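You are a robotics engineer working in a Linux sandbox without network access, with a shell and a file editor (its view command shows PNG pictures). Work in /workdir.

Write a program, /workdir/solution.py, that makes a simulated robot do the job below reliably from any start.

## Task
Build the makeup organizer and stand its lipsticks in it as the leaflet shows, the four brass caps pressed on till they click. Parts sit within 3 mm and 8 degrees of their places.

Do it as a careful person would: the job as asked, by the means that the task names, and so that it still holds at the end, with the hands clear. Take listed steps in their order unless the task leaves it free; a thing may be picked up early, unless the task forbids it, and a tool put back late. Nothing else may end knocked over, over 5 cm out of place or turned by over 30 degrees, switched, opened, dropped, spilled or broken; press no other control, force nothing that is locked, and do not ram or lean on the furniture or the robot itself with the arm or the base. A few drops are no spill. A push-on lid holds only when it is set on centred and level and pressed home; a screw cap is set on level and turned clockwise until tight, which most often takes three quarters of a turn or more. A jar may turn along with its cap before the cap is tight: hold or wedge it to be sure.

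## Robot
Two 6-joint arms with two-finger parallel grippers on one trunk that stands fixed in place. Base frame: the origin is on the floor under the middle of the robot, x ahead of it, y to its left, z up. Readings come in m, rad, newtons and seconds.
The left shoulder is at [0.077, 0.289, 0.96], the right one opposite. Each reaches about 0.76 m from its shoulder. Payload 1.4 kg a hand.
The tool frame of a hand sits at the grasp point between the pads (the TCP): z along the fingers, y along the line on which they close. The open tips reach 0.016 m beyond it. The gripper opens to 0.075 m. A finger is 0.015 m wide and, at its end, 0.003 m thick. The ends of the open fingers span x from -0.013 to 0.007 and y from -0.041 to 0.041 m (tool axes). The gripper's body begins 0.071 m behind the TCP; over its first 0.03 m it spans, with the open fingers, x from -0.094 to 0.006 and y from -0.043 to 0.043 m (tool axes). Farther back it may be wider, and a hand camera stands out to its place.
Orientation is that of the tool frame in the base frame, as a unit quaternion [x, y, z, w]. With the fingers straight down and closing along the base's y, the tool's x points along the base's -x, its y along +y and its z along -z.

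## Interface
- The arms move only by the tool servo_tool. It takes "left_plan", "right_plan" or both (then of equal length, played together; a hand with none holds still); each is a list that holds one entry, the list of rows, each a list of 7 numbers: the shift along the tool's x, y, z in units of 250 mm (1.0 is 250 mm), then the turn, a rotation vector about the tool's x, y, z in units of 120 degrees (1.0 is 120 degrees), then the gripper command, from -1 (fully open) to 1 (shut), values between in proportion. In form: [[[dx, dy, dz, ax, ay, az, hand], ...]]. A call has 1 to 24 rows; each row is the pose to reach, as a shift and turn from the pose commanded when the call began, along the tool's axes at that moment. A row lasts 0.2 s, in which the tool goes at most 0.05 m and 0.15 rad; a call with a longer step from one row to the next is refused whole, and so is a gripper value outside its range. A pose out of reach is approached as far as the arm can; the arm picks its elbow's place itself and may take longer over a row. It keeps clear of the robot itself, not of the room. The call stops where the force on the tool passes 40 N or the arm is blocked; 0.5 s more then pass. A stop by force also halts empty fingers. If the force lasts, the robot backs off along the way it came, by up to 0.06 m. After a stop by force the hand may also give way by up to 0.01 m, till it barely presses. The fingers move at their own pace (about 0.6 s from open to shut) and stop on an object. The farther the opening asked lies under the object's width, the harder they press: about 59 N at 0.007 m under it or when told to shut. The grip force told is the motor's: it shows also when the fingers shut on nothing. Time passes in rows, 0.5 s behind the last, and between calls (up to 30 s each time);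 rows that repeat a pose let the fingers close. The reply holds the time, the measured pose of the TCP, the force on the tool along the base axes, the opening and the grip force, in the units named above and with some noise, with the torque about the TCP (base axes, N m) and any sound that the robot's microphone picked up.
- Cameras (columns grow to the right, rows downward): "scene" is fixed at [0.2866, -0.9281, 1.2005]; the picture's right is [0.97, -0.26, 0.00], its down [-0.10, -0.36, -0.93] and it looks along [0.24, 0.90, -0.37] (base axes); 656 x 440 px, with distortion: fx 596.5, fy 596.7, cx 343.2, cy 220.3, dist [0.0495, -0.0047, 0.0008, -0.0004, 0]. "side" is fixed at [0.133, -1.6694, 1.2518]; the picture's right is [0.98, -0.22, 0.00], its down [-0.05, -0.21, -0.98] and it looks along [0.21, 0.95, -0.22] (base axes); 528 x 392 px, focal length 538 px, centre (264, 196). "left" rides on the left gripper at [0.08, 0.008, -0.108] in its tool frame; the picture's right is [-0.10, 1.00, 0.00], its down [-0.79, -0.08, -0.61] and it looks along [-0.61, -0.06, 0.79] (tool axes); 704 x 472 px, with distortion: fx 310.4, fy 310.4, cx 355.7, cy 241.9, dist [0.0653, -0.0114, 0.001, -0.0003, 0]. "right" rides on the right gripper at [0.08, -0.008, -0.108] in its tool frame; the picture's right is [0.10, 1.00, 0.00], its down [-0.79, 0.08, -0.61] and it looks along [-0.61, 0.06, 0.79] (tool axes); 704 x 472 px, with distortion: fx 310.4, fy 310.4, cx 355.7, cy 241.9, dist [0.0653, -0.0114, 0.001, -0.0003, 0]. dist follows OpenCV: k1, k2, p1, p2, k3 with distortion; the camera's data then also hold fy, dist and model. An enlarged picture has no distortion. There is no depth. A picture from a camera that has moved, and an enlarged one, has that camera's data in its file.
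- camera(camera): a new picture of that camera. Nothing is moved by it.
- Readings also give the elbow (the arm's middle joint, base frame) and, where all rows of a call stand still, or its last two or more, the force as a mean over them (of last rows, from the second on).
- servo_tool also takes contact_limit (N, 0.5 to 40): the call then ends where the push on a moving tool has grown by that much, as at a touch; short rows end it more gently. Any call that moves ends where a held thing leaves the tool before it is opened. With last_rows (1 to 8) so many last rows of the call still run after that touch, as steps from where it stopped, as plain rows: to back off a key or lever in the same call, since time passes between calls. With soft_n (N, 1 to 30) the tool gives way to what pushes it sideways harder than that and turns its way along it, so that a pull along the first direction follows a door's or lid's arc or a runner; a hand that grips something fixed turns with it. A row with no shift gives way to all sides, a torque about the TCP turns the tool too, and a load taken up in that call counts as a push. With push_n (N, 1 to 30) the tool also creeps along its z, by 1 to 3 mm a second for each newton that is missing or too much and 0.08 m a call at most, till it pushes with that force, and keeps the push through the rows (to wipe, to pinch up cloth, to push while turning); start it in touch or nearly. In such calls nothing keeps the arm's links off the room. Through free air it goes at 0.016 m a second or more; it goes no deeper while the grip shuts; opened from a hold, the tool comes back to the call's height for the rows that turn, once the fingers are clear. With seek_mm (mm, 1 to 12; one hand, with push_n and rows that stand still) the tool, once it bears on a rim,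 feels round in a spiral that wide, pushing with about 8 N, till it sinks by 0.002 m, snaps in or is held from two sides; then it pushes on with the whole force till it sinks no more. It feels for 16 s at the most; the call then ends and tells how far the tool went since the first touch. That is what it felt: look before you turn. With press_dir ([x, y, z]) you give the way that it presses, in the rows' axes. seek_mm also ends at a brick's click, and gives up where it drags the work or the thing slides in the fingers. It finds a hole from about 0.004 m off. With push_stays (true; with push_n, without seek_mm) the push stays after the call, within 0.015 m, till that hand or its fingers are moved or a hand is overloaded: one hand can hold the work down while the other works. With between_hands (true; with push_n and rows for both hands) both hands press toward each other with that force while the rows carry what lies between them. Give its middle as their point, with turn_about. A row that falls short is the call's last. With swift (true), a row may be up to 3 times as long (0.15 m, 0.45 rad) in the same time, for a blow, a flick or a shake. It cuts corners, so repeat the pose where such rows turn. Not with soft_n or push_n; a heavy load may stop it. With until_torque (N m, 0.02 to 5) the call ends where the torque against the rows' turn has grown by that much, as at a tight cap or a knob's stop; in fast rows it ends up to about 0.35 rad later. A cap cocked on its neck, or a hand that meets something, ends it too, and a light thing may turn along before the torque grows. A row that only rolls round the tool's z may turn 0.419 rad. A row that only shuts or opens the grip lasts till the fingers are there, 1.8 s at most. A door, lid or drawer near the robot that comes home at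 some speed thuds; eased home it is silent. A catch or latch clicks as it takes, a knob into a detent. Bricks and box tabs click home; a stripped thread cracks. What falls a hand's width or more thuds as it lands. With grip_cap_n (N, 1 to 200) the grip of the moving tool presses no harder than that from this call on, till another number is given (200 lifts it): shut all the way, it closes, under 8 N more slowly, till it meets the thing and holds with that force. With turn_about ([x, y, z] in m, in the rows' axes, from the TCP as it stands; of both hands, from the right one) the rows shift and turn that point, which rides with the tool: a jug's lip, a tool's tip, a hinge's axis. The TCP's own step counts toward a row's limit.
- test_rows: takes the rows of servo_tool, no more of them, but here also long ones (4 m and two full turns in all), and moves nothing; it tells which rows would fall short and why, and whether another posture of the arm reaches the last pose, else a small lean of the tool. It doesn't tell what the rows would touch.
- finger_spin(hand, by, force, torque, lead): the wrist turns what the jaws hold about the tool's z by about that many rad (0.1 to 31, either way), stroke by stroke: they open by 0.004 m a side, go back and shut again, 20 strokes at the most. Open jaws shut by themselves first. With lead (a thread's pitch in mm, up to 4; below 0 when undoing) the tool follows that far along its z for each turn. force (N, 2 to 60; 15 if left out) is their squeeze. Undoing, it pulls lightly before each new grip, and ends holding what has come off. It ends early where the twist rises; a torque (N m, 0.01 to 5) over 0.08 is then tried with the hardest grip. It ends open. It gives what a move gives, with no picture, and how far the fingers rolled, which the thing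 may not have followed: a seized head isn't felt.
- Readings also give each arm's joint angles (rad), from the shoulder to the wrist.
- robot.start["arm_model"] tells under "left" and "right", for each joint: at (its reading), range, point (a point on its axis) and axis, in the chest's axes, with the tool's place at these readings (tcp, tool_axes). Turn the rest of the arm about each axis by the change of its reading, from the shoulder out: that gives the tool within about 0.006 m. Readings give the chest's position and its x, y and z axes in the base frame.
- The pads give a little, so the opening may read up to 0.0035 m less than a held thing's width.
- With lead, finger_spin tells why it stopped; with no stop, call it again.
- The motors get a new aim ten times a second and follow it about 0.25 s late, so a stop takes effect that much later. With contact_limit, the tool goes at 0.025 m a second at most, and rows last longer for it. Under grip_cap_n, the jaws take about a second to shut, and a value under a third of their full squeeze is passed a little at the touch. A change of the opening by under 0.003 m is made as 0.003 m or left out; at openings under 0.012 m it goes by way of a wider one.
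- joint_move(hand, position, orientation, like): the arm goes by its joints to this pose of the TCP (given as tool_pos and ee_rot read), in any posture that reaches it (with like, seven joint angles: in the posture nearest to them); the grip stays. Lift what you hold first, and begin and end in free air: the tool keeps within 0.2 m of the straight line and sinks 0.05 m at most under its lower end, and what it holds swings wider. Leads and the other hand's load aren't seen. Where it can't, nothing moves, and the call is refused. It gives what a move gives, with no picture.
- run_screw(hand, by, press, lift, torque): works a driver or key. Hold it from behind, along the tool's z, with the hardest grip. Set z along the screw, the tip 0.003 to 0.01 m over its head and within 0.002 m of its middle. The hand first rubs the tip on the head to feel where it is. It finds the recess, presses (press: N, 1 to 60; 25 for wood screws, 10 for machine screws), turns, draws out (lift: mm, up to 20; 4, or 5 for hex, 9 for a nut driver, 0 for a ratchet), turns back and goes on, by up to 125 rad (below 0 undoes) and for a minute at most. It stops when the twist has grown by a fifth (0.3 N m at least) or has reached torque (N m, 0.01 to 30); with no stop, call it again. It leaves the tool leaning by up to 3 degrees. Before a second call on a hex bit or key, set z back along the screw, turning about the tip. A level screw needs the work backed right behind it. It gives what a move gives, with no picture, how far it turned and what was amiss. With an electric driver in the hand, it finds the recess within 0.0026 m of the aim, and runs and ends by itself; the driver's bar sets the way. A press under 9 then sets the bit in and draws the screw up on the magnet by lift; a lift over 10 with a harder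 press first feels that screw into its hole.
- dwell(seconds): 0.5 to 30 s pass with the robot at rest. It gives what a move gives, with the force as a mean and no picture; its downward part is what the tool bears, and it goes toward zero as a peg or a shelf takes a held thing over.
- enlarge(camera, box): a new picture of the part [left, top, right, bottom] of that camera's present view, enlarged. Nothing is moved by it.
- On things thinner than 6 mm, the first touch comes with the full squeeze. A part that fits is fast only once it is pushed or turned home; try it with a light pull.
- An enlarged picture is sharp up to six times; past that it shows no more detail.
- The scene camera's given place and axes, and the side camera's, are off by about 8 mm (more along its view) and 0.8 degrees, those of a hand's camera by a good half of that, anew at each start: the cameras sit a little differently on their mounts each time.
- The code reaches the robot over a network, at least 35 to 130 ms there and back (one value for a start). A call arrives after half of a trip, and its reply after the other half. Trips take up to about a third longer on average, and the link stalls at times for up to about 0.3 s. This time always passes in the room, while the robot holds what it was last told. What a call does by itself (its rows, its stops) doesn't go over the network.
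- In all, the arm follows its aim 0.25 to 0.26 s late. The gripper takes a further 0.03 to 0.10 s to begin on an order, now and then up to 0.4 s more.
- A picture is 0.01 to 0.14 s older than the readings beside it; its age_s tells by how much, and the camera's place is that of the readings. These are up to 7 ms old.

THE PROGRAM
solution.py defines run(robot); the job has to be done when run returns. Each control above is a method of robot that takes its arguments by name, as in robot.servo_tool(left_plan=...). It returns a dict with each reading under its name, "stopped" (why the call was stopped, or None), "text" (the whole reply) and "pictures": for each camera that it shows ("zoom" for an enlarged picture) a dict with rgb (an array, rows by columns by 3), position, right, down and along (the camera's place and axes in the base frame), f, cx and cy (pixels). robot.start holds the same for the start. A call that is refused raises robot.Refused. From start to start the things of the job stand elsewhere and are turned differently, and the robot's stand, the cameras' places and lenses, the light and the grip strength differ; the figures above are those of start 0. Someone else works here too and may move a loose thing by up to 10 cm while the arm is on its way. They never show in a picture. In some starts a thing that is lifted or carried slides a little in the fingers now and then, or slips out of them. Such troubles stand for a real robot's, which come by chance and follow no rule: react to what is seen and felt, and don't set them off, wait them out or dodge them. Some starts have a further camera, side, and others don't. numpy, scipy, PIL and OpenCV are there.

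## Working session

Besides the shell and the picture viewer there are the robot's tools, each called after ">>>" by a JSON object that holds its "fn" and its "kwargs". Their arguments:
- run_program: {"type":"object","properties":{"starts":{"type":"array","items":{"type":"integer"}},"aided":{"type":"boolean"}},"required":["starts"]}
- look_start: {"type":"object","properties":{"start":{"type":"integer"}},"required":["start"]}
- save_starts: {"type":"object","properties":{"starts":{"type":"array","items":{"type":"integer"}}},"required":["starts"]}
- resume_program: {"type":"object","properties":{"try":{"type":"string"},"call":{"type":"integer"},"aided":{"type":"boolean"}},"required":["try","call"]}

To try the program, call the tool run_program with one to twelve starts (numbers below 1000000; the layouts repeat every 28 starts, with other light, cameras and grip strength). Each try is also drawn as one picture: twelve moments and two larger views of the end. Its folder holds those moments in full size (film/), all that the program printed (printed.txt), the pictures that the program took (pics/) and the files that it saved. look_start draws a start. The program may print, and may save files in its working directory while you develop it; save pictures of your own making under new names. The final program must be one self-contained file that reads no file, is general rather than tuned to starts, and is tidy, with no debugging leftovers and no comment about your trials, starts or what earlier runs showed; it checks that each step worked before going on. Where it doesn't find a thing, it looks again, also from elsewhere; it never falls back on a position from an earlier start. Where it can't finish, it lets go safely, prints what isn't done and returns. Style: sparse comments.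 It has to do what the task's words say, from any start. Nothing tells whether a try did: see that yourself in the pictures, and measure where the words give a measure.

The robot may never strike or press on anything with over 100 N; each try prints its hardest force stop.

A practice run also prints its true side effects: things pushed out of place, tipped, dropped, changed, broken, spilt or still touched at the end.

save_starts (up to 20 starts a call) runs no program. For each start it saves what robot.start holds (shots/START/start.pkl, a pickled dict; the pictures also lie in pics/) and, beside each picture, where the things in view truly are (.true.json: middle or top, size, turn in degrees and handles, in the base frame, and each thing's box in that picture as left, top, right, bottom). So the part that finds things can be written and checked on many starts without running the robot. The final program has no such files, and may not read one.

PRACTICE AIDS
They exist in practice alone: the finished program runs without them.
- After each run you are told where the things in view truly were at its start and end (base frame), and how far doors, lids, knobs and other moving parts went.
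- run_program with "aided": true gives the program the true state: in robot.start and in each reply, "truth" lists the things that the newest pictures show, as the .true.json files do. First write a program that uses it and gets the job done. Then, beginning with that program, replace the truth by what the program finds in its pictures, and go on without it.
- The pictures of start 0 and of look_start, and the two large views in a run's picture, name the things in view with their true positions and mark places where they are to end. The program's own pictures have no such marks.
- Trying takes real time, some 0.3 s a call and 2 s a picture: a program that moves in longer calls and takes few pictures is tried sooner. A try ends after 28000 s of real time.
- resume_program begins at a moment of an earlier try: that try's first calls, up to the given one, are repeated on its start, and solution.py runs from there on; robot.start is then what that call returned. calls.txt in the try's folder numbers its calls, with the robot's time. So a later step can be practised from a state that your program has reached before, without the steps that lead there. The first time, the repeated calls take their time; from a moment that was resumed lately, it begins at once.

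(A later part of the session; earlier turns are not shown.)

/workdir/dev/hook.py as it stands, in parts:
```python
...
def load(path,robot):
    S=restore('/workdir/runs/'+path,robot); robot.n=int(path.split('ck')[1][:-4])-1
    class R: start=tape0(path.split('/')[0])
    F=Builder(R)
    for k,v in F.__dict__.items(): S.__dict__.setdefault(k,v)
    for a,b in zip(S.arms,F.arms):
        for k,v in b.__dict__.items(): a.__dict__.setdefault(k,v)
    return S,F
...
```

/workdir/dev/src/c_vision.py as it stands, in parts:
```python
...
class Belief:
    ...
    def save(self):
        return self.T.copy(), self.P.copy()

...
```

```bash
cd /workdir; cat dev/src/f_plan.py
```

```text
# ---------------------------------------------------------------- grasps, routes and places to set things down

PAD = np.array([-1, 0, 8]) * MM
TILTS = (-40, -28, -15, 0, 10, 20, 28, 35, 42, 48, 54, 59, 64, 69, 75)
SKEWS = np.array([(a * side, lean) for a in range(0, 57, 8) for side in (1, -1) for lean in (0, 6, -6)][3:]) * DEG
SITES = np.reshape(np.meshgrid(np.arange(.4, .57, .02), np.arange(-.18, .25, .02), np.arange(0, 360, 10) * DEG), (3, -1)).T
RUNWAY = Shape('table', [(-100, 100, -205, -65, 0, 100)], pitch=50.)
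WORKSPACE = np.vstack([RUNWAY.hull, BASE.hull * [1.2, 1.4, 1]])
ROOM = 15 * MM


def distances(moving, things, cap):
    """Least distance, up to cap, of each thing from the moving shapes at each of their poses."""
    centres, radii = np.array([apply(T, A.centre) for A, T in moving]), np.array([[A.radius] for A, _ in moving])
    D = np.full((len(things), centres.shape[1]), cap)
    for row, (_, B, TB) in zip(D, things):
        back = inv(TB)
        for (A, TA), near in zip(moving, B.outside(apply(back, centres)) < radii + cap):
            near = np.flatnonzero(near)
            if len(near):
                T = back @ TA[near]
                for Q, X in ((B, apply(T, A.cloud)), (A, apply(inv(T), B.cloud))):
                    rough = Q.outside(X)
                    i, j = np.nonzero(rough < cap)
                    np.minimum.at(row, near[i], np.maximum(Q.distance(X[i, j]), rough[i, j]))
    return D


class Grips:
    """Tool poses on a part: a row for each way to hold it, a column for each turn under which the part looks the same.

    A pinch gives x, y, the height of the fingertips, the bearing of the tool's tilt, the width and a cost.
    """

    def __init__(self, shape, turns, squeeze, weight, pinches):
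        x, y, z, yaw, width, cost, tilt = np.transpose([(*pinch, tilt) for pinch in pinches for tilt in TILTS])
        z = z + 8 * (abs(np.cos(tilt * DEG)) + abs(np.sin(tilt * DEG)))
        T, width = tool_pose(np.c_[x, y, z] * MM, yaw, tilt) @ pose(-PAD), width * MM
        free = distances(hand(T, width + 8 * MM), [(None, shape, I4)], 3 * MM)[0] > 1.5 * MM
        self.T, self.width = spin(np.arange(turns) * 2 * np.pi / turns) @ T[free, None], width[free]
        self.cost = (cost + ((tilt - 12) / 42) ** 2)[free]
        self.opening, self.release = np.minimum(self.width + 17 * MM, OPEN), np.maximum(self.width + 8 * MM, 12.5 * MM)
        self.squeeze, self.weight, self.rise = squeeze, weight, (shape.high[2] - z[free] * MM).clip(0, .02) + .03


def both_ways(x, y, z, yaw, width, cost):
    return [(x, y, z, yaw + half, width, cost) for half in (0, 180)]


GRIPS = {
    BASE: Grips(BASE, 1, 200, 0, [p for x in (0, -40, 40, -75, 75) for p in both_ways(x, 60.25, 19, 0, 6.5, abs(x) / 60)]),
    WALL: Grips(WALL, 2, 40, .35, [(0, y, 36, 90, 8, abs(y) / 80) for y in (0, -20, 20, -36)]),
    DECK: Grips(DECK, 1, 200, 2.3, [p for pinch in (
        (.55, -14, 12, 90, 6.9, 0), (-24, 15.45, 12, 0, 4.1, .2), (-24, -43.45, 12, 0, 4.1, .8), (-60, 15.45, 12, 0, 4.1, 2),
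        (-84.55, -14, 12, 90, 6.9, 2.5), (0, 46, 10.5, 0, 16.2, 1), (55, 46, 10.5, 0, 16.2, 2.5), (-55, 46, 10.5, 0, 16.2, 2.5),
        (-70, 15.45, 14, 0, 4.1, 3))
        for p in both_ways(*pinch)]),
    CAP: Grips(CAP, 24, 40, .1, [(0, 0, 3, 0, 14, 0)]),
    DRAWER: Grips(DRAWER, 1, 40, .7, [p for s in (1, -1) for p in both_ways(43.6 * s, -26, 28, 90, 2.8, .2)
                                      + both_ways(24 * s, -45.1, 28, 0, 2.8, .2) + both_ways(43.6 * s, 8, 28, 90, 2.8, .3)]
                  + both_ways(0, 60.3, 28, 0, 2.8, .3)),
    LONG: Grips(LONG, 2, 30, .1, [(x, 0, 23, 0, 3, abs(x) / 80) for x in (0, -28, 28)]),
    SHORT: Grips(SHORT, 2, 30, .05, [(0, y, 24, 90, 3, 0) for y in (-15, 15)]),
    CUP: Grips(CUP, 24, 18, .6, [(0, 0, 53, 0, 50, 0), (-4, 0, 59, 0, 50, 3)]),
    MIRROR: Grips(MIRROR, 1, 40, 1.2, [p for x in (0, -25, 25, -48, 48) for p in both_ways(x, 0, 90, 0, 5, abs(x) / 60)]),
}
GRIPS.update({shape: Grips(shape, 24, 25, .25, [(0, 0, 58, 0, 20, 0), (-5, 0, 60, 0, 20, 4)]) for shape in LIPSTICKS})
KNOB_PUSH = Grips(DRAWER, 1, 30, 0, [(0, -78, 12, 90 + a, 0, abs(np.sin(a * DEG))) for a in range(0, 360, 30)])
KNOB_PUSH.T[:, 0, 1, 3] += distances(hand(KNOB_PUSH.T[:, 0], 0 * KNOB_PUSH.width), [(None, DRAWER, I4)], .02)[0]
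KNOB_PUSH.release = KNOB_PUSH.width


class Seat:
    """Where a part is to end. It goes in against the z of the axes: it may catch from the mouth on, and is let go short of
    the end. The way lists its offsets (mm) as it comes."""

    def __init__(self, parent, T, mouth=0, short=0, clear=0, axes=I4, way=None):
        self.parent, self.T, self.mouth, self.short, self.axes = parent, T, mouth * MM, short * MM, axes
        way = pose(np.array(way or [(0, 0, max(mouth, clear) + 16), (0, 0, short)]) * MM)
        self.way = np.concatenate([between(a, b, [0, .5]) for a, b in zip(way, way[1:])] + [way[-1:]])

    def pose(self):
        return (self.parent.pose() if self.parent else I4) @ self.T

    def poses(self):
        return pose(self.way[:, :3, 3] @ self.pose()[:3, :3].T) @ self.pose()


class Move:
    """A planned move. T is the tool in the part's frame as the fingers begin to close, G once they hold it."""

    def __init__(self, arm, body, row, T, G, opening, seat=None, in_way=()):
        self.arm, self.body, self.row, self.T, self.G, self.opening = arm, body, row, T, G, opening
        self.seat, self.in_way, self.grips, self.G_put = seat, in_way, GRIPS[body.shape], G

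    def ground(self):
        """The patches of the table over which the hand and the part come low."""
        way = self.seat.poses()
        patches = [np.vstack([apply(T, shape.hull) for shape, T in hand(tool, OPEN)])
                   for tool in (self.body.pose() @ self.T, *way[[0, -1]] @ self.G_put)]
        patches = [P[P[:, 2] < TABLE + .11] for P in patches + [apply(way, self.body.shape.hull).reshape(-1, 3)]]
        return [P for P in patches if len(P)]


class Planner(Scene):
    def __init__(self, robot):
        super().__init__(robot)
        base, deck = self.base, self.deck
        self.steps = [self.walls, [deck], self.caps, self.drawers, [self.long], self.shorts, [self.cup, self.mirror], self.lipsticks]
        self.seats = dict(zip(sum(self.steps, []), [
            *(Seat(base, mm(x, 0, 8), 6, clear=24) for x in GROOVES),
            Seat(base, mm(0, 0, 64), 16),
            *(Seat(base, mm(x, y, 72), 8) for x, y in RODS),
            *(Seat(base, mm(x, -4.7, 15.2), 122, 56, axes=turn(EX * 90 * DEG), way=[(0, -140, 14), (0, -128, 0), (0, -56, 0)])
              for x in (50, -50)),
            Seat(deck, mm(-42, -14, 8), 22),
            *(Seat(deck, mm(-42 + x, -14, 8), 34) for x in (14.4, -14.4)),
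            Seat(deck, mm(58, -12, 8), 9.6), Seat(deck, mm(0, 46, 8), 16),
            *(Seat(deck, mm(-42 + x, -28.4, 8), 34) for x in (-28.9, 0, 28.9))]))
        self.reserved, self.future, self.jobs, self.workloads = [], [], [], np.full(len(SITES) + 1, np.nan)
        self.rack_heading = 0

    def obstacles(self, arm=None, skip=()):
        things = [(b, b.shape, b.pose()) for b in self.bodies if b.known and b not in skip]
        for other in self.arms if arm else ():
            if other is not arm:
                things += [(other, shape, T) for shape, T in other.solids(other.q, other.gap)]
        return things + self.future + [(None, PEDESTAL, I4), ('table', TABLETOP, I4)]

    def movable(self, body):
        """Whether a thing in the way can be set aside."""
        return body in self.caps + self.lipsticks + self.drawers + [self.cup] and body.parent is None

    def effort(self, arm, T, exact=False):
        """Joint angles for the tool poses, and a cost that grows toward the arm's limits."""
        q, room = arm.solve(T, 2 * exact)
        return q, np.where(room > 0, .1 / (abs(room) + .04), np.inf)

    def holds(self, body):
        """Tool poses on the body before and after closing, openings and costs, by grasp and variant.

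        The plates in the mirror's rack face the robot, where a wrist can't line up with them. The fingers close askew
        on these, which turns the rack and leans the plate in its slot.
        """
        grips = GRIPS[body.shape]
        if body.parent is not self.racks[1]:
            return grips.T, grips.T, np.outer(grips.opening, np.ones(grips.T.shape[1])), grips.cost[:, None] / 2
        G, (angle, lean) = np.repeat(grips.T, len(SKEWS), 1), np.tile(SKEWS, (grips.T.shape[1], 1)).T
        upright, pinch = inv(body.pose()) @ level(body.pose()), pose(apply(G, PAD) * EX)
        T = upright @ pinch @ spin(angle) @ inv(pinch) @ turn(np.outer(lean, EX)) @ G
        opening = grips.opening[:, None] + .03 * abs(np.tan(angle)) + 2 * abs(apply(T, PAD)[..., 1])
        turned = abs(wrap(heading(self.racks[1].pose()) + angle - self.rack_heading))
        cost = grips.cost[:, None] / 2 + abs(angle) + 2 * abs(lean) + (turned / DEG - 24).clip(0) / 5
        return T, G, np.minimum(opening, OPEN), np.where(opening < OPEN + 6 * MM, cost, np.inf)

    def conflicts(self, D, things, near):
        """Cost of each column of distances, and the things that are in the way."""
        hit = D < np.array([[1.2 * MM if t[0] in near else 12 * MM if t[0] is self.leaflet else 5 * MM] for t in things])
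        price = np.array([[2.5 if self.movable(t[0]) else np.inf] for t in things])
        return np.where(hit, price, .5 * (1 - D / ROOM) ** 3).sum(0), [[t[0] for t, h in zip(things, c) if h] for c in hit.T]

    def assess(self, arm, body, seat=None, grips=None):
        """For each grasp, the cost of taking the body where it is, or of bringing it to the seat, and what is in the way."""
        grips = grips or GRIPS[body.shape]
        if seat:
            way, T, gaps, cost = seat.poses(), grips.T, np.outer(grips.release, np.ones(grips.T.shape[1])), grips.cost[:, None] / 2
        else:
            way, (T, G, gaps, cost) = lifted(body.pose(), [.03, .015, 0]), self.holds(body)
        T = way[:, None, None] @ T
        q, effort = self.effort(arm, np.concatenate([T, [lifted(T[-1], grips.rise[:, None])]]), True)
        cost = cost + effort.max(0)
        cost[cost > np.sort(cost.ravel())[:400][-1]] = np.inf
        i, j = np.nonzero(np.isfinite(cost))
        if not len(i):
            return cost, {}
        things = self.obstacles(None, self.family(body))
        near = self.family(self.base) + self.family(body.parent or body) * (not seat) + ['table']
        D = distances(arm.solids(q[:, i, j].reshape(-1, 6), np.tile(gaps[i, j], len(q))), things, ROOM)
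        D = D.reshape(len(things), len(q), -1).min(1)
        apart = np.array([[t[0] not in near] for t in things])
        if seat:
            D = np.minimum(D, np.where(apart, distances([(body.shape, way)], things, ROOM).min(1, keepdims=True), ROOM))
        elif body.parent is self.racks[1]:
            swing, rack = level(T[-1, i, j] @ inv(G[i, j])) @ inv(level(way[-1])), self.family(body.parent)
            swept = distances([(b.shape, swing @ b.pose()) for b in rack if b.known], things, ROOM) + 3 * MM
            closed = distances(hand(inv(swing) @ T[-1, i, j], grips.width[i]), things, ROOM)
            D = np.minimum(D, np.where([[t[0] in rack] for t in things], closed, np.where([[t[0] == 'table'] for t in things], ROOM, swept)))
        extra, in_way = self.conflicts(D, things, near)
        cost[i, j] += extra
        return cost, dict(zip(zip(i, j), in_way))

    def free_ground(self, body, patches=(), lanes=()):
        """Distance of each cell of the table from its edge and the patches, and from that and the movable things too."""
        taken = np.array([~self.table_mask()] * 2, np.uint8)
        outlines = [(self.movable(b), apply(b.pose(), b.shape.hull)) for b in self.bodies if b.known and b not in self.family(body)]
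        for soft, P in outlines + [(False, P) for P in patches] + [(True, P) for P in lanes]:
            for layer in taken[int(soft):]:
                cv2.fillConvexPoly(layer, cv2.convexHull(cells(P)), 1)
        return [(cv2.distanceTransform(1 - layer, cv2.DIST_L2, 5) - 1) * CELL for layer in taken]

    def elbow_room(self, maps, shape, T):
        """The least value of each map under the shape at each pose."""
        ground = np.linspace(shape.low, shape.high, int(shape.radius / .012) + 2)
        u = cells(apply(T, np.array([(x, y, shape.centre[2]) for x in ground[:, 0] for y in ground[:, 1]])))
        return [chart[u[..., 1], u[..., 0]].min(-1) for chart in maps]

    def parks(self, body):
        """Poses at which the body could be set down, and their costs."""
        grips = GRIPS[body.shape]
        yaws = np.arange(0, 360, 30) * DEG if grips.T.shape[1] < 3 else [0]
        x, y, yaw = np.reshape(np.meshgrid(np.arange(.3, .69, .025), np.arange(-.65, .7, .025), yaws), (3, -1))
        T = pose(np.c_[x, y, np.full(len(x), TABLE)]) @ spin(yaw)
        patches = self.reserved + [apply(self.base.pose(), WORKSPACE)]
        patches += [apply(b.pose(), b.shape.hull * [1.3, 20, 1]) for b in [self.mirror] if b.parent is self.racks[1]]
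        lanes = []
        for b in self.bodies:
            if b.known and b is not body and b in self.seats and b.parent is None:
                p = b.pose()[:3, 3]
                out = (p - self.arms[int(p[1] < 0)].shoulder) * [1, 1, 0]
                lanes.append(np.array([p, p - unit(out) * np.clip(np.linalg.norm(out) - .42, 0, .2)]))
        hard, soft = self.elbow_room(self.free_ground(body, patches, lanes), body.shape, T)
        cost = np.where(hard > .012, 2.5 * (soft < .012) + (1 - np.minimum(soft / .07, 1)) ** 2 * 1.5, np.inf)
        cost += np.linalg.norm(T[:, :3, 3] - body.pose()[:3, 3], axis=1) + RANDOM.uniform(0, .1, len(T))
        order = np.argsort(cost)[:np.isfinite(cost).sum()]
        order = order[np.sort(np.unique(np.c_[x // .05, y // .05, yaw][order], axis=0, return_index=True)[1])][:900]
        return T[order], cost[order]

    def plan(self, body, aside=False):
        """The next move of the body toward its seat, by way of the table if need be; or one that sets it aside."""
        grips, seat = GRIPS[body.shape], self.seats[body]
        take = [self.assess(arm, body) for arm in self.arms]
        put = [self.assess(arm, body, seat) for arm in self.arms]
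        first, last = (np.array([cost.min(1) for cost, _ in table]) for table in (take, put))
        best = np.inf if aside else (first + last).min()
        if best > 4.5 and body.shape not in PLATES:
            places, price = self.parks(body)
            lowest = np.min([apply(T, shape.hull)[..., 2].min(-1) for shape, T in hand(grips.T[:, 0], grips.opening)], 0)
            C = np.array([self.effort(arm, places[:, None, None] @ grips.T)[1].min(2) for arm in self.arms]).swapaxes(0, 1)
            C, exact, onward = C + np.where(lowest > 1.2 * MM, grips.cost / 2, np.inf), {}, np.minimum(last, 4) if aside else last
            for _ in range(12 * bool(len(places))):
                ahead, left = onward, np.full(len(places), np.inf)
                for _ in range(3):
                    left = np.minimum(left, (C + ahead).min((1, 2)) + price + 2)
                    ahead = (C + left[:, None, None]).min(0)
                totals = (C + first).min((1, 2)) + left
                k = totals.argmin()
                if totals[k] >= best or k in exact:
                    break
                park = Seat(None, places[k], clear=14)
                exact[k] = park, [self.assess(arm, body, park) for arm in self.arms]
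                refined = np.array([cost.min(1) for cost, _ in exact[k][1]])
                alike = (abs(places - places[k]).max((1, 2)) < .03) & [m not in exact for m in range(len(places))]
                C[alike], C[k] = np.maximum(C[alike], np.minimum(refined, C[alike] + 1)), refined
            for k in exact:
                if (C[k] + first).min() + left[k] < best:
                    (seat, put), best, last = exact[k], (C[k] + first).min() + left[k], C[k]
        if not np.isfinite(best):
            raise Trouble(f'no way to move the {body.name}')
        a, row = np.unravel_index((first + last).argmin(), first.shape)
        i, j = take[a][0][row].argmin(), put[a][0][row].argmin()
        move = Move(self.arms[a], body, row, *(x[row, i] for x in self.holds(body)[:3]), seat, take[a][1][row, i] + put[a][1][row, j])
        move.G_put = grips.T[row, j]
        log('plan', body.name, self.arms[a].name, 'row', row, 'tilt %.0f' % (np.arccos(-grips.T[row, 0, 2, 2]) / DEG), 'skew %.0f %.0f' % tuple(twist(move.T @ inv(move.G))[[5, 3]] / DEG), 'cost %.1f %.1f %.1f' % (first[a, row], last[a, row], best), 'seat' if seat.parent else 'park %s %.0f' % (seat.T[:2, 3], heading(seat.T) / DEG), [b.name for b in move.in_way])
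        return move

    def in_base(self, body):
        seat = self.seats[body]
        return seat.T if seat.parent is self.base else self.seats[self.deck].T @ seat.T

    def list_jobs(self):
        """For each seat, the tool's ways to it in the base's frame, and for each arm what it costs to get the part so."""
        built = [(None, BASE, I4)]
        for step in self.steps:
            jobs = [(b, GRIPS[b.shape], self.in_base(b) @ self.seats[b].way[[0, -1]]) for b in step]
            jobs += [(b, KNOB_PUSH, self.in_base(b) @ pose([[0, -.07, 0], [0, 0, 0]])) for b in step if b.shape is DRAWER]
            for body, grips, way in jobs:
                T = way[:, None, None] @ grips.T[:, ::1 + grips.T.shape[1] // 12]
                gaps = np.broadcast_to(grips.release[:, None], T.shape[:3]).ravel()
                free = distances(hand(T.reshape(-1, 4, 4), gaps), built, 3 * MM).min(0).reshape(T.shape[:3]).min(0) > 1.5 * MM
                costs = np.zeros((2, len(free)))
                if body.known and grips is not KNOB_PUSH:
                    holds = [(b.pose(), *self.holds(b)) for b in step if b.shape is body.shape and b.known]
                    costs = [np.min([(self.effort(arm, P @ G)[1] + cost).min(1) for P, G, _, _, cost in holds], 0) for arm in self.arms]
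                    costs = np.minimum(costs, np.inf if body.shape in PLATES else 2.5)
                for arm, cost in zip(self.arms, costs + grips.cost / 2):
                    i, j = np.nonzero(free & np.isfinite(cost)[:, None])
                    pick = thin(len(i), 60)
                    yield arm, T[:, i[pick], j[pick]], cost[i[pick]]
            built += [(None, b.shape, self.in_base(b)) for b in step if b.shape is not CAP]

    def workload(self, B):
        """For each pose of the base, the cost of bringing the parts to their seats."""
        self.jobs = self.jobs or list(self.list_jobs())
        costs = np.array([(self.effort(arm, B[:, None, None] @ T)[1].max(1) * 2 + cost).min(1, initial=25) for arm, T, cost in self.jobs])
        return np.minimum(costs[::2], costs[1::2]).sum(0) + 50 * (.455 - B[:, 0, 3]).clip(0)

    def plan_site(self, bother):
        """A better place for the base and the move that drags it there by a wall, if there is one."""
        base, now = self.base, level(self.base.pose())
        shift = np.r_[[[0, 0, 0]], SITES - [*now[:2, 3], heading(now)]]
        shift[:, 2] = wrap(shift[:, 2])
        sites = np.flatnonzero(abs(shift[:, 2]) < 100 * DEG)
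        shift = shift[sites] * np.linspace(0, 1, 7)[:, None, None]
        paths = pose(shift * [1, 1, 0]) @ now @ spin(shift[..., 2])
        room = self.elbow_room(self.free_ground(base)[:1], BASE, paths)[0]
        free = (room.min(0) >= min(room[0, 0], 3 * MM)) & (room[-1] > 4 * MM) | (sites == 0)
        paths, shift, sites = paths[:, free], shift[-1, free], sites[free]
        cost = (1 - np.minimum(room[-1, free] / .05, 1)) ** 2 * 2 + (sites > 0) * bother + abs(shift) @ [4, 4, 1]
        swept = {}
        for body in self.bodies:
            if body.known and body not in self.family(base) + [self.deck]:
                P = apply(body.pose(), body.shape.hull if self.movable(body) else body.shape.cloud)
                in_runway = RUNWAY.outside(apply(inv(paths[-1]), P)).min(1) < (.04 if body is self.leaflet else 6 * MM)
                swept[body] = self.movable(body) & (BASE.outside(apply(inv(paths), P[thin(len(P), 40)])).min((0, 2)) < 8 * MM)
                cost += (in_runway | swept[body]) * (1.2 if self.movable(body) else 25)
        self.workloads[0] = np.nan
        new = np.isnan(self.workloads[sites]) & ((cost < 25) | (sites == 0))
        self.workloads[sites[new]] = self.workload(paths[-1, new])
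        cost += np.nan_to_num(self.workloads[sites], nan=np.inf)
        best, choice, order = cost[0], None, np.argsort(cost)[:150]
        for part in [b for b in self.family(base) if b.shape in (BASE, WALL) and b.known]:
            T, G, opening, _ = self.holds(part)
            for arm in self.arms:
                first, in_way = self.assess(arm, part)
                tools = (paths[2::2, order] @ inv(now) @ part.pose())[:, :, None, None] @ T
                totals = cost[order, None, None] + (self.effort(arm, tools)[1].max(0) + first) / 2
                for flat in np.argsort(totals.ravel())[:30]:
                    k, i, j = np.unravel_index(flat, totals.shape)
                    if totals[k, i, j] >= best:
                        break
                    path, things = paths[:, order[k]], self.obstacles(None, self.family(base))
                    q, effort = self.effort(arm, path @ inv(now) @ part.pose() @ T[i, j], True)
                    D = distances(arm.solids(q, opening[i, j]), things, ROOM).min(1, keepdims=True)
                    extra, hit = self.conflicts(D, things, ['table'])
                    if totals[k, i, j] + extra[0] / 2 < best and np.isfinite(effort).all():
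                        best = totals[k, i, j] + extra[0] / 2
                        choice = Move(arm, part, i, T[i, j], G[i, j], opening[i, j], Seat(None, path[-1] @ inv(now) @ part.pose()),
                                      [b for b in swept if swept[b][order[k]]] + in_way[i, j] + hit[0]), path
        log('site: stay %.1f best %.1f ideal %.1f' % (cost[0], best, cost[order[0]]), *([choice[0].arm.name, choice[0].body.name, choice[1][-1, :2, 3], round(heading(choice[1][-1]) / DEG), [b.name for b in choice[0].in_way]] if choice else []))
        return choice

    def shut_in(self, site):
        """The loose things that can be taken now, but no longer once the organizer stands at the site."""
        def takeable(body):
            return min(self.assess(arm, body)[0].min() for arm in self.arms) < 9

        found, saved = [], self.belief.save()
        for body in [b for b in self.bodies if b.known and self.movable(b) and b.pose()[0, 3] > site[0, 3] - .1]:
            self.base.put(None, site, 0)
            parts = [self.deck] + [self.cup, self.mirror] * (body.shape in LIPSTICKS)
            self.future = [(self.base, b.shape, site @ self.in_base(b)) for b in parts]
            later = takeable(body)
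            self.future = []
            self.belief.restore(saved)
            found += [body] * (not later and takeable(body))
        return found

    def route(self, arm, goal):
        """Joint angles by which the arm gets to the goal, keeping as clear as the two ends allow."""
        things, gap = self.obstacles(arm, self.family(arm.held) if arm.held else ()), max(arm.gap, arm.opening)
        ends = np.array([arm.q, goal])
        tools = arm.chain(ends)[6]

        def clearance(q):
            return distances(arm.solids(q, gap, arm.held), things, 25 * MM)

        def raised(T, height, lean=0.):
            out = unit((T[:3, 3] - arm.shoulder) * [1, 1, 0])
            T = pose(T[:3, 3] + EZ * height) @ turn(np.cross(out, EZ) * lean) @ pose(R=T[:3, :3])
            return arm.solve(T, 1)[0].clip(LOW + [0, .05, .3, .05, .3, .05], HIGH - [0, .05, .45, .05, .3, .05])

        at_ends, top = clearance(ends), tools[:, 2, 3].max()
        options = [[]] + [[raised(T, top + h - T[2, 3]) for T in tools] for h in (.025, .05, .08, .12, .17)]
        options += [[raised(T, min(h, .05)) for T in tools[:1]] + [raised(T, top + h - T[2, 3], lean) for T in tools]
                    + [raised(T, min(h, .05)) for T in tools[1:]] for h in (.1, .16, .22, .28) for lean in (0, .35)]
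        for _ in range(30):
            options.append([raised(pose(RANDOM.normal(size=3) * size) @ T, h) for T, size, h in
                            zip(tools[[0, 0, 1, 1]], (.015, .06, .06, .015), (.04, .16, .16, .04))])
        best = -np.inf, None
        for via in options:
            via = np.array([arm.q, *via, goal])
            travel = np.r_[0, np.cumsum(np.linalg.norm(np.diff(via, axis=0) * [.5, .4, .4, .25, .25, .12], axis=1))]
            s = np.linspace(0, travel[-1], int(travel[-1] / .014) + 3)
            needed = np.minimum(np.minimum(at_ends[:, :1] + .08 * s, at_ends[:, 1:] + .08 * s[::-1]) - 1.5 * MM, 20 * MM)
            q = np.column_stack([np.interp(s, travel, x) for x in via.T])
            best = max(best, ((clearance(q) - needed).min(), via[1:]), key=lambda option: option[0])
            if best[0] >= 0:
                break
        if best[0] < -6 * MM:
            raise Trouble(f'no free route for the {arm.name} arm')
        return best[1]
```

>>> {"fn": "resume_program", "kwargs": {"try": "015_start0", "call": 459, "aided": true}}

```text
start 0: the program ran to its end; ended at 981 s after 138 calls; force stops 0; side effects: mo cap is still touched; picture: runs/017_start0/film.png
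truly, at the start (base frame, m): organizer base middle [0.602, -0.023, 0.78], turned -78.0 degrees; bamboo wall panel middle [0.464, -0.219, 0.773], turned -83.0 degrees; bamboo wall panel middle [0.469, -0.264, 0.773], turned -83.0 degrees; bamboo wall panel middle [0.475, -0.309, 0.773], turned -83.0 degrees; organizer deck middle [0.642, 0.331, 0.755], turned -94.0 degrees; small pink drawer middle [0.47, 0.469, 0.763], turned -10.0 degrees; small pink drawer middle [0.457, 0.236, 0.763], turned 124.0 degrees; long divider middle [0.641, -0.252, 0.762], turned -3.0 degrees; short divider middle [0.48, -0.348, 0.762], turned -83.0 degrees; short divider middle [0.485, -0.388, 0.762], turned -83.0 degrees; framed mirror panel middle [0.681, -0.254, 0.8], turned -93.0 degrees; green brush cup middle [0.612, -0.446, 0.777], turned 54.0 degrees; red lipstick tube middle [0.451, 0.023, 0.778], turned -92.0 degrees; purple lipstick tube middle [0.43, 0.079, 0.778], turned 45.0 degrees; orange lipstick tube middle [0.459, -0.099, 0.778], turned -102.0 degrees; brass rod cap middle [0.411, -0.007, 0.747], turned -62.0 degrees
truly, at the end (base frame, m): organizer base middle [0.481, -0.025, 0.78], turned -94.0 degrees; bamboo wall panel middle [0.481, -0.025, 0.776], turned -94.0 degrees; bamboo wall panel middle [0.489, 0.075, 0.776], turned -94.0 degrees; bamboo wall panel middle [0.473, -0.125, 0.776], turned -94.0 degrees; organizer deck middle [0.481, -0.024, 0.819], turned -94.0 degrees; small pink drawer middle [0.47, 0.469, 0.763], turned -10.0 degrees; small pink drawer middle [0.457, 0.236, 0.763], turned 124.0 degrees; long divider middle [0.641, -0.252, 0.762], turned -3.0 degrees; short divider middle [0.48, -0.347, 0.762], turned -83.0 degrees; short divider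 middle [0.485, -0.387, 0.762], turned -83.0 degrees; framed mirror panel middle [0.681, -0.254, 0.8], turned -93.0 degrees; green brush cup middle [0.612, -0.446, 0.777], turned 54.0 degrees; red lipstick tube middle [0.422, 0.349, 0.778], turned 28.0 degrees; orange lipstick tube middle [0.455, -0.503, 0.778], turned -145.0 degrees; brass rod cap middle [0.422, -0.143, 0.819], turned -23.0 degrees; brass rod cap middle [0.44, 0.101, 0.819], turned -91.0 degrees
TROUBLE the cap did not click
```

```bash
cd /workdir; cat dev/l.sh; sh dev/l.sh 017 | tail -120
```

```text
grep -v "guess\|sense\|  look\|picture\|in hand\|fingers" /workdir/runs/$1*/log.txt | cut -c1-190
plan cap right row 5 tilt 20 skew 0 0 cost 0.5 0.5 0.9 seat []
took cap miss 1.3 gap 13.4 37.2
   watch [ 0.05  1.99 24.11  0.08 -0.09  0.  ] sd [0.65 0.23 0.54 0.9  0.84 3.05]
   watch [ 0.8  -0.1  12.66  0.1   0.17 -0.  ] sd [0.47 0.14 0.38 0.6  0.58 2.83]
   refit drawer
   scene [ 1.11 -0.22 12.96 -0.21  0.02  0.  ] sd [0.27 0.1  0.17 0.47 0.5  2.76]
   insert 0 [-0.1   0.52  4.52  0.03 -0.07  0.  ]
   press 4 [ 0.1   0.18  1.66  0.08 -0.04  0.  ] 
   press 7 [-0.04  0.5   0.75  0.1  -0.04  0.  ] snap
placed cap [-0.19  0.36  0.47  0.15  0.2  -0.  ]
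CHECKPOINT 488  cpu 11
plan cap right row 6 tilt 28 skew 0 0 cost 0.6 0.6 1.2 seat []
took cap miss 0.9 gap 13.2 39.2
   watch [-0.22  1.72 25.89  0.5   0.37 -0.  ] sd [0.25 0.61 0.42 0.88 0.67 2.04]
   refit mirror rack
   watch [ 0.37 -0.87 11.95 -0.06 -0.29 -0.  ] sd [0.17 0.42 0.28 0.6  0.44 1.96]
   scene [ 0.4  -0.95 12.   -0.21 -0.28 -0.  ] sd [0.09 0.11 0.08 0.51 0.42 1.95]
   insert 0 [-0.32  0.9   6.58  0.04  0.09 -0.  ]
   insert 1 [ 0.02 -0.38  2.59 -0.29  0.03  0.  ]
   press 4 [ 0.32 -0.96  0.26 -0.14 -0.13 -0.  ] snap
placed cap [ 0.16 -0.44  0.86 -0.01  0.33  0.  ]
CHECKPOINT 516  cpu 20
plan cap left row 7 tilt 35 skew 0 0 cost 0.7 0.6 1.4 seat []
   refit mirror rack
   refit mirror rack
took cap miss 1.3 gap 13.2 37.7
   watch [-0.8   1.59 23.76  0.23  0.5  -0.  ] sd [0.78 0.24 0.36 0.98 0.99 1.94]
   watch [-1.24 -0.73 12.33 -0.19 -0.48 -0.  ] sd [0.56 0.14 0.25 0.65 0.64 1.8 ]
   scene [-2.17 -0.68 12.63 -0.16  0.27  0.  ] sd [0.2  0.09 0.05 0.49 0.57 1.75]
   watch [ 0.52 -0.88 11.77 -0.08 -0.62 -0.  ] sd [0.36 0.09 0.15 0.43 0.58 1.73]
   refit cap
   scene [-2.34 -0.23 11.06  0.88  2.18 -0.02] sd [3.94 0.3  1.59 0.79 1.17 2.96]
   insert 0 [-0.52 -1.45  7.27 -0.16 -0.04 -0.  ]
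   insert 1 [-0.82  0.75  7.12  0.41 -0.08  0.  ]
   insert 2 [-1.72  0.16  6.97  0.36  0.17 -0.  ]
   insert 3 [-3.12  0.94  0.93  0.12  0.72 -0.  ]
   press 4 [-2.74  0.5   0.2   0.05  0.7  -0.  ] 
   press 7 [-2.82  0.31 -0.22  0.08  0.71 -0.  ] 
   press 10 [-3.55  0.2  -1.72 -0.01  0.95  0.  ] snap
placed cap [-3.14 -0.29 -1.75 -4.54 -1.55 -0.06]
CHECKPOINT 557  cpu 32
plan cap left row 5 tilt 20 skew 0 0 cost 0.5 0.5 1.0 seat []
   refit drawer
   refit cap
   refit short divider
took cap miss 0.6 gap 13.2 37.2
   watch [-1.46 -7.08 11.32 -2.59  1.39  0.03] sd [0.43 0.63 0.51 0.86 0.86 3.27]
   watch [-2.81 -6.81  5.54 -1.7   0.33  0.  ] sd [0.46 0.58 0.53 0.58 0.6  3.06]
   scene [-2.81 -6.81  5.54 -1.7   0.33  0.  ] sd [0.46 0.58 0.53 0.58 0.6  3.06]
   watch [-3.06 -3.39  8.34 -1.32  0.61  0.01] sd [0.39 0.5  0.54 0.53 0.51 2.99]
   scene [-3.06 -3.39  8.34 -1.32  0.61  0.01] sd [0.39 0.5  0.54 0.53 0.51 2.99]
   insert 0 [-2.86 -4.12  6.61 -0.63  0.41  0.  ]
   insert 1 [-4.9  -4.72  2.62 -0.68  0.94  0.01]
   press 4 [-4.18 -5.67  1.66 -0.85  0.98  0.01] 
   press 7 [-4.75 -5.74  1.08 -1.    1.07  0.01] 
   press 10 [-4.81 -6.06  0.72 -1.12  1.09  0.01] 
   press 13 [-4.91 -6.49  0.42 -1.24  1.1   0.01] 
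   press 16 [-5.13 -6.86  0.18 -1.49  1.23  0.02] 
   press 20 [-5.68 -7.76 -1.27 -1.39  1.26  0.02] 
   press 24 [-5.63 -7.78 -1.53 -1.77  1.38  0.02] 
TROUBLE the cap did not click
END wall True [-0.23  0.4  -0.   -0.26 -0.14 -0.1 ]
END wall True [-0.31  0.4  -0.   -0.24 -0.25 -0.08]
END wall True [ 0.11 -0.42  0.    0.15 -0.21  0.41]
END deck True [-0.48 -0.43 -0.01 -0.03  0.02  0.19]
END cap True [-0.22  0.16  0.32 -0.17  0.46  0.  ]
END cap False 
END cap True [ 0.03  0.04  0.32  0.07  0.16 -0.  ]
END cap False 
END drawer False 
END drawer False 
END long divider False 
END short divider False 
END short divider False 
END cup False 
END mirror False 
END red lipstick False 
END purple lipstick False 
END orange lipstick False 
```

View /workdir/runs/017_start0/film.png

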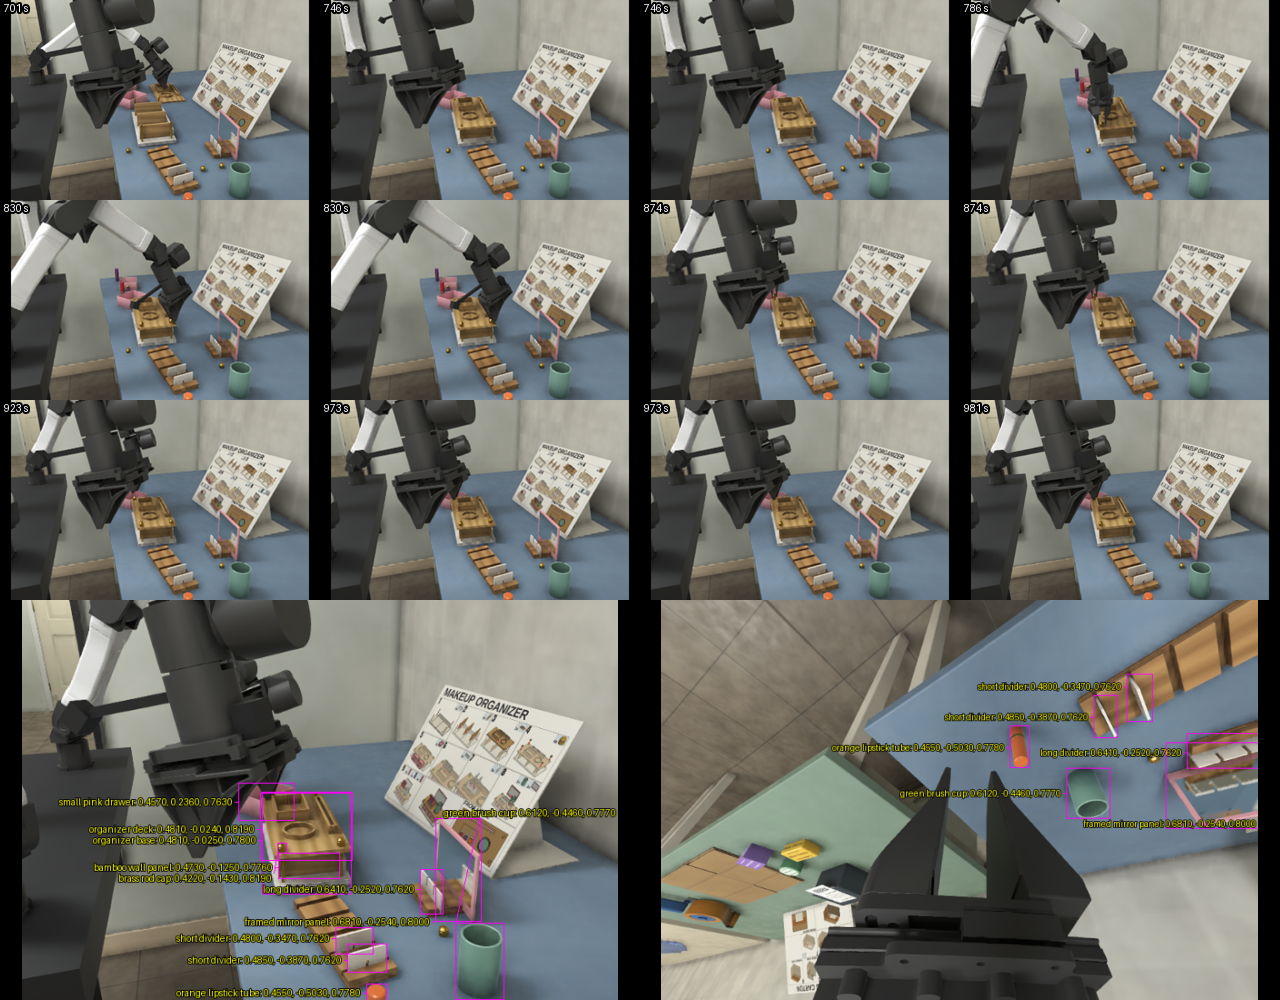

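```bash
cd /workdir; cat dev/mont.py | head -30; ls shots/*/pics/*side.png | wc -l; python - <<'E'
from PIL import Image
import glob,pickle
fs=[f for s in range(28) for f in glob.glob(f'shots/{s}/pics/*side.png')][:12]
W,H=440,327
im=Image.new('RGB',(W*4,H*3))
for i,f in enumerate(fs): im.paste(Image.open(f).resize((W,H)),(i%4*W,i//4*H))
im.save('/tmp/m.png'); print(fs)
import numpy as np
for s in range(28):
    r=pickle.load(open(f'shots/{s}/start.pkl','rb')); p=r['pictures']['scene']
    print(s,np.round(p['position'],2),np.round(p['along'],2),round(p['f']), 'side' in r['pictures'] and (np.round(r['pictures']['side']['position'],2)))
E
```

```text
import sys,cv2,numpy as np,os
# mont.py out cols width files...
out,cols,w=sys.argv[1],int(sys.argv[2]),int(sys.argv[3]); fs=sys.argv[4:]
ims=[]
for f in fs:
    im=cv2.imread(f); h=int(w*472/704)
    im=cv2.resize(im,(w,h),interpolation=cv2.INTER_AREA if im.shape[1]>w else cv2.INTER_CUBIC)
    cv2.putText(im,os.path.basename(f)[:-4],(4,14),0,.5,(0,255,255),1,cv2.LINE_AA); ims.append(im)
while len(ims)%cols: ims.append(ims[0]*0)
cv2.imwrite(out,np.vstack([np.hstack(ims[i:i+cols]) for i in range(0,len(ims),cols)]))
40
['shots/0/pics/000_side.png', 'shots/1/pics/000_side.png', 'shots/2/pics/000_side.png', 'shots/3/pics/000_side.png', 'shots/4/pics/000_side.png', 'shots/5/pics/000_side.png', 'shots/6/pics/000_side.png', 'shots/7/pics/000_side.png', 'shots/8/pics/000_side.png', 'shots/9/pics/000_side.png', 'shots/10/pics/000_side.png', 'shots/11/pics/000_side.png']
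0 [ 0.29 -0.93  1.2 ] [ 0.24  0.9  -0.37] 596 [ 0.13 -1.67  1.25]
1 [ 0.8  -0.68  1.41] [-0.42  0.69 -0.59] 558 [-0.12 -0.69  1.15]
2 [ 0.8  -0.64  1.6 ] [-0.26  0.62 -0.74] 515 [0.26 0.84 1.6 ]
3 [ 0.71 -0.64  1.59] [-0.21  0.6  -0.77] 396 [ 0.28 -0.89  1.12]
4 [ 0.38 -0.86  1.47] [ 0.23  0.74 -0.64] 460 [-0.53 -1.89  1.63]
5 [ 0.29 -0.51  1.7 ] [ 0.2   0.6  -0.78] 439 [-0.1  -1.53  1.22]
6 [ 0.2  -0.69  1.66] [ 0.41  0.48 -0.77] 467 [ 0.29 -1.32  1.42]
7 [ 0.8  -0.79  1.19] [-0.43  0.82 -0.36] 565 [-0.06  0.13  2.19]
8 [ 0.19 -0.99  1.1 ] [ 0.32  0.91 -0.28] 579 [ 0.73 -2.21  1.4 ]
9 [ 0.84 -0.72  1.47] [-0.42  0.63 -0.65] 486 [0.28 0.07 1.88]
10 [ 0.34 -1.07  1.09] [ 0.15  0.95 -0.27] 586 [ 0.24 -1.67  1.64]
11 [ 0.61 -0.79  1.19] [-0.24  0.91 -0.33] 605 [ 0.1  -0.33  1.79]
12 [ 0.03 -0.38  1.71] [ 0.46  0.36 -0.82] 411 [ 0.01 -1.17  1.23]
13 [ 0.53 -0.79  1.46] [-0.14  0.74 -0.66] 446 [-0.33 -1.91  1.73]
14 [0.72 0.68 1.65] [-0.2  -0.56 -0.8 ] 385 [ 0.29 -1.28  1.31]
15 [ 0.44 -0.85  1.4 ] [ 0.03  0.8  -0.6 ] 469 [ 0.13 -1.66  1.25]
16 [ 0.61 -1.09  1.68] [-0.08  0.79 -0.61] 605 [-0.15 -0.65  1.21]
17 [ 0.71 -0.65  1.64] [-0.17  0.56 -0.81] 384 [-0.09 -1.47  1.63]
18 [ 0.25 -0.94  1.1 ] [ 0.31  0.9  -0.31] 536 [ 0.66 -1.22  1.45]
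19 [ 0.54 -0.76  1.55] [-0.04  0.68 -0.73] 504 [ 0.28 -0.17  1.89]
20 [ 0.3  -0.63  1.67] [ 0.24  0.54 -0.8 ] 420 [ 0.82 -0.87  1.3 ]
21 [ 0.59 -0.76  1.66] [-0.13  0.55 -0.83] 392 [ 0.21 -1.05  1.08]
22 [ 0.83 -0.76  1.44] [-0.29  0.76 -0.58] 570 [ 0.3  -0.15  1.88]
23 [ 0.24 -0.56  1.64] [ 0.29  0.53 -0.8 ] 408 [ 0.02 -1.16  1.13]
24 [0.24 0.62 1.69] [ 0.2  -0.51 -0.84] 392 [ 0.51 -0.87  1.31]
25 [ 0.15 -0.47  1.71] [ 0.43  0.44 -0.79] 466 [-0.39 -0.85  1.36]
26 [-0.42  0.72  2.2 ] [ 0.5  -0.38 -0.78] 605 [ 0.45 -0.93  1.13]
27 [ 0.46 -0.81  1.46] [ 0.01  0.75 -0.66] 440 [-0.3  -1.44  1.51]
```

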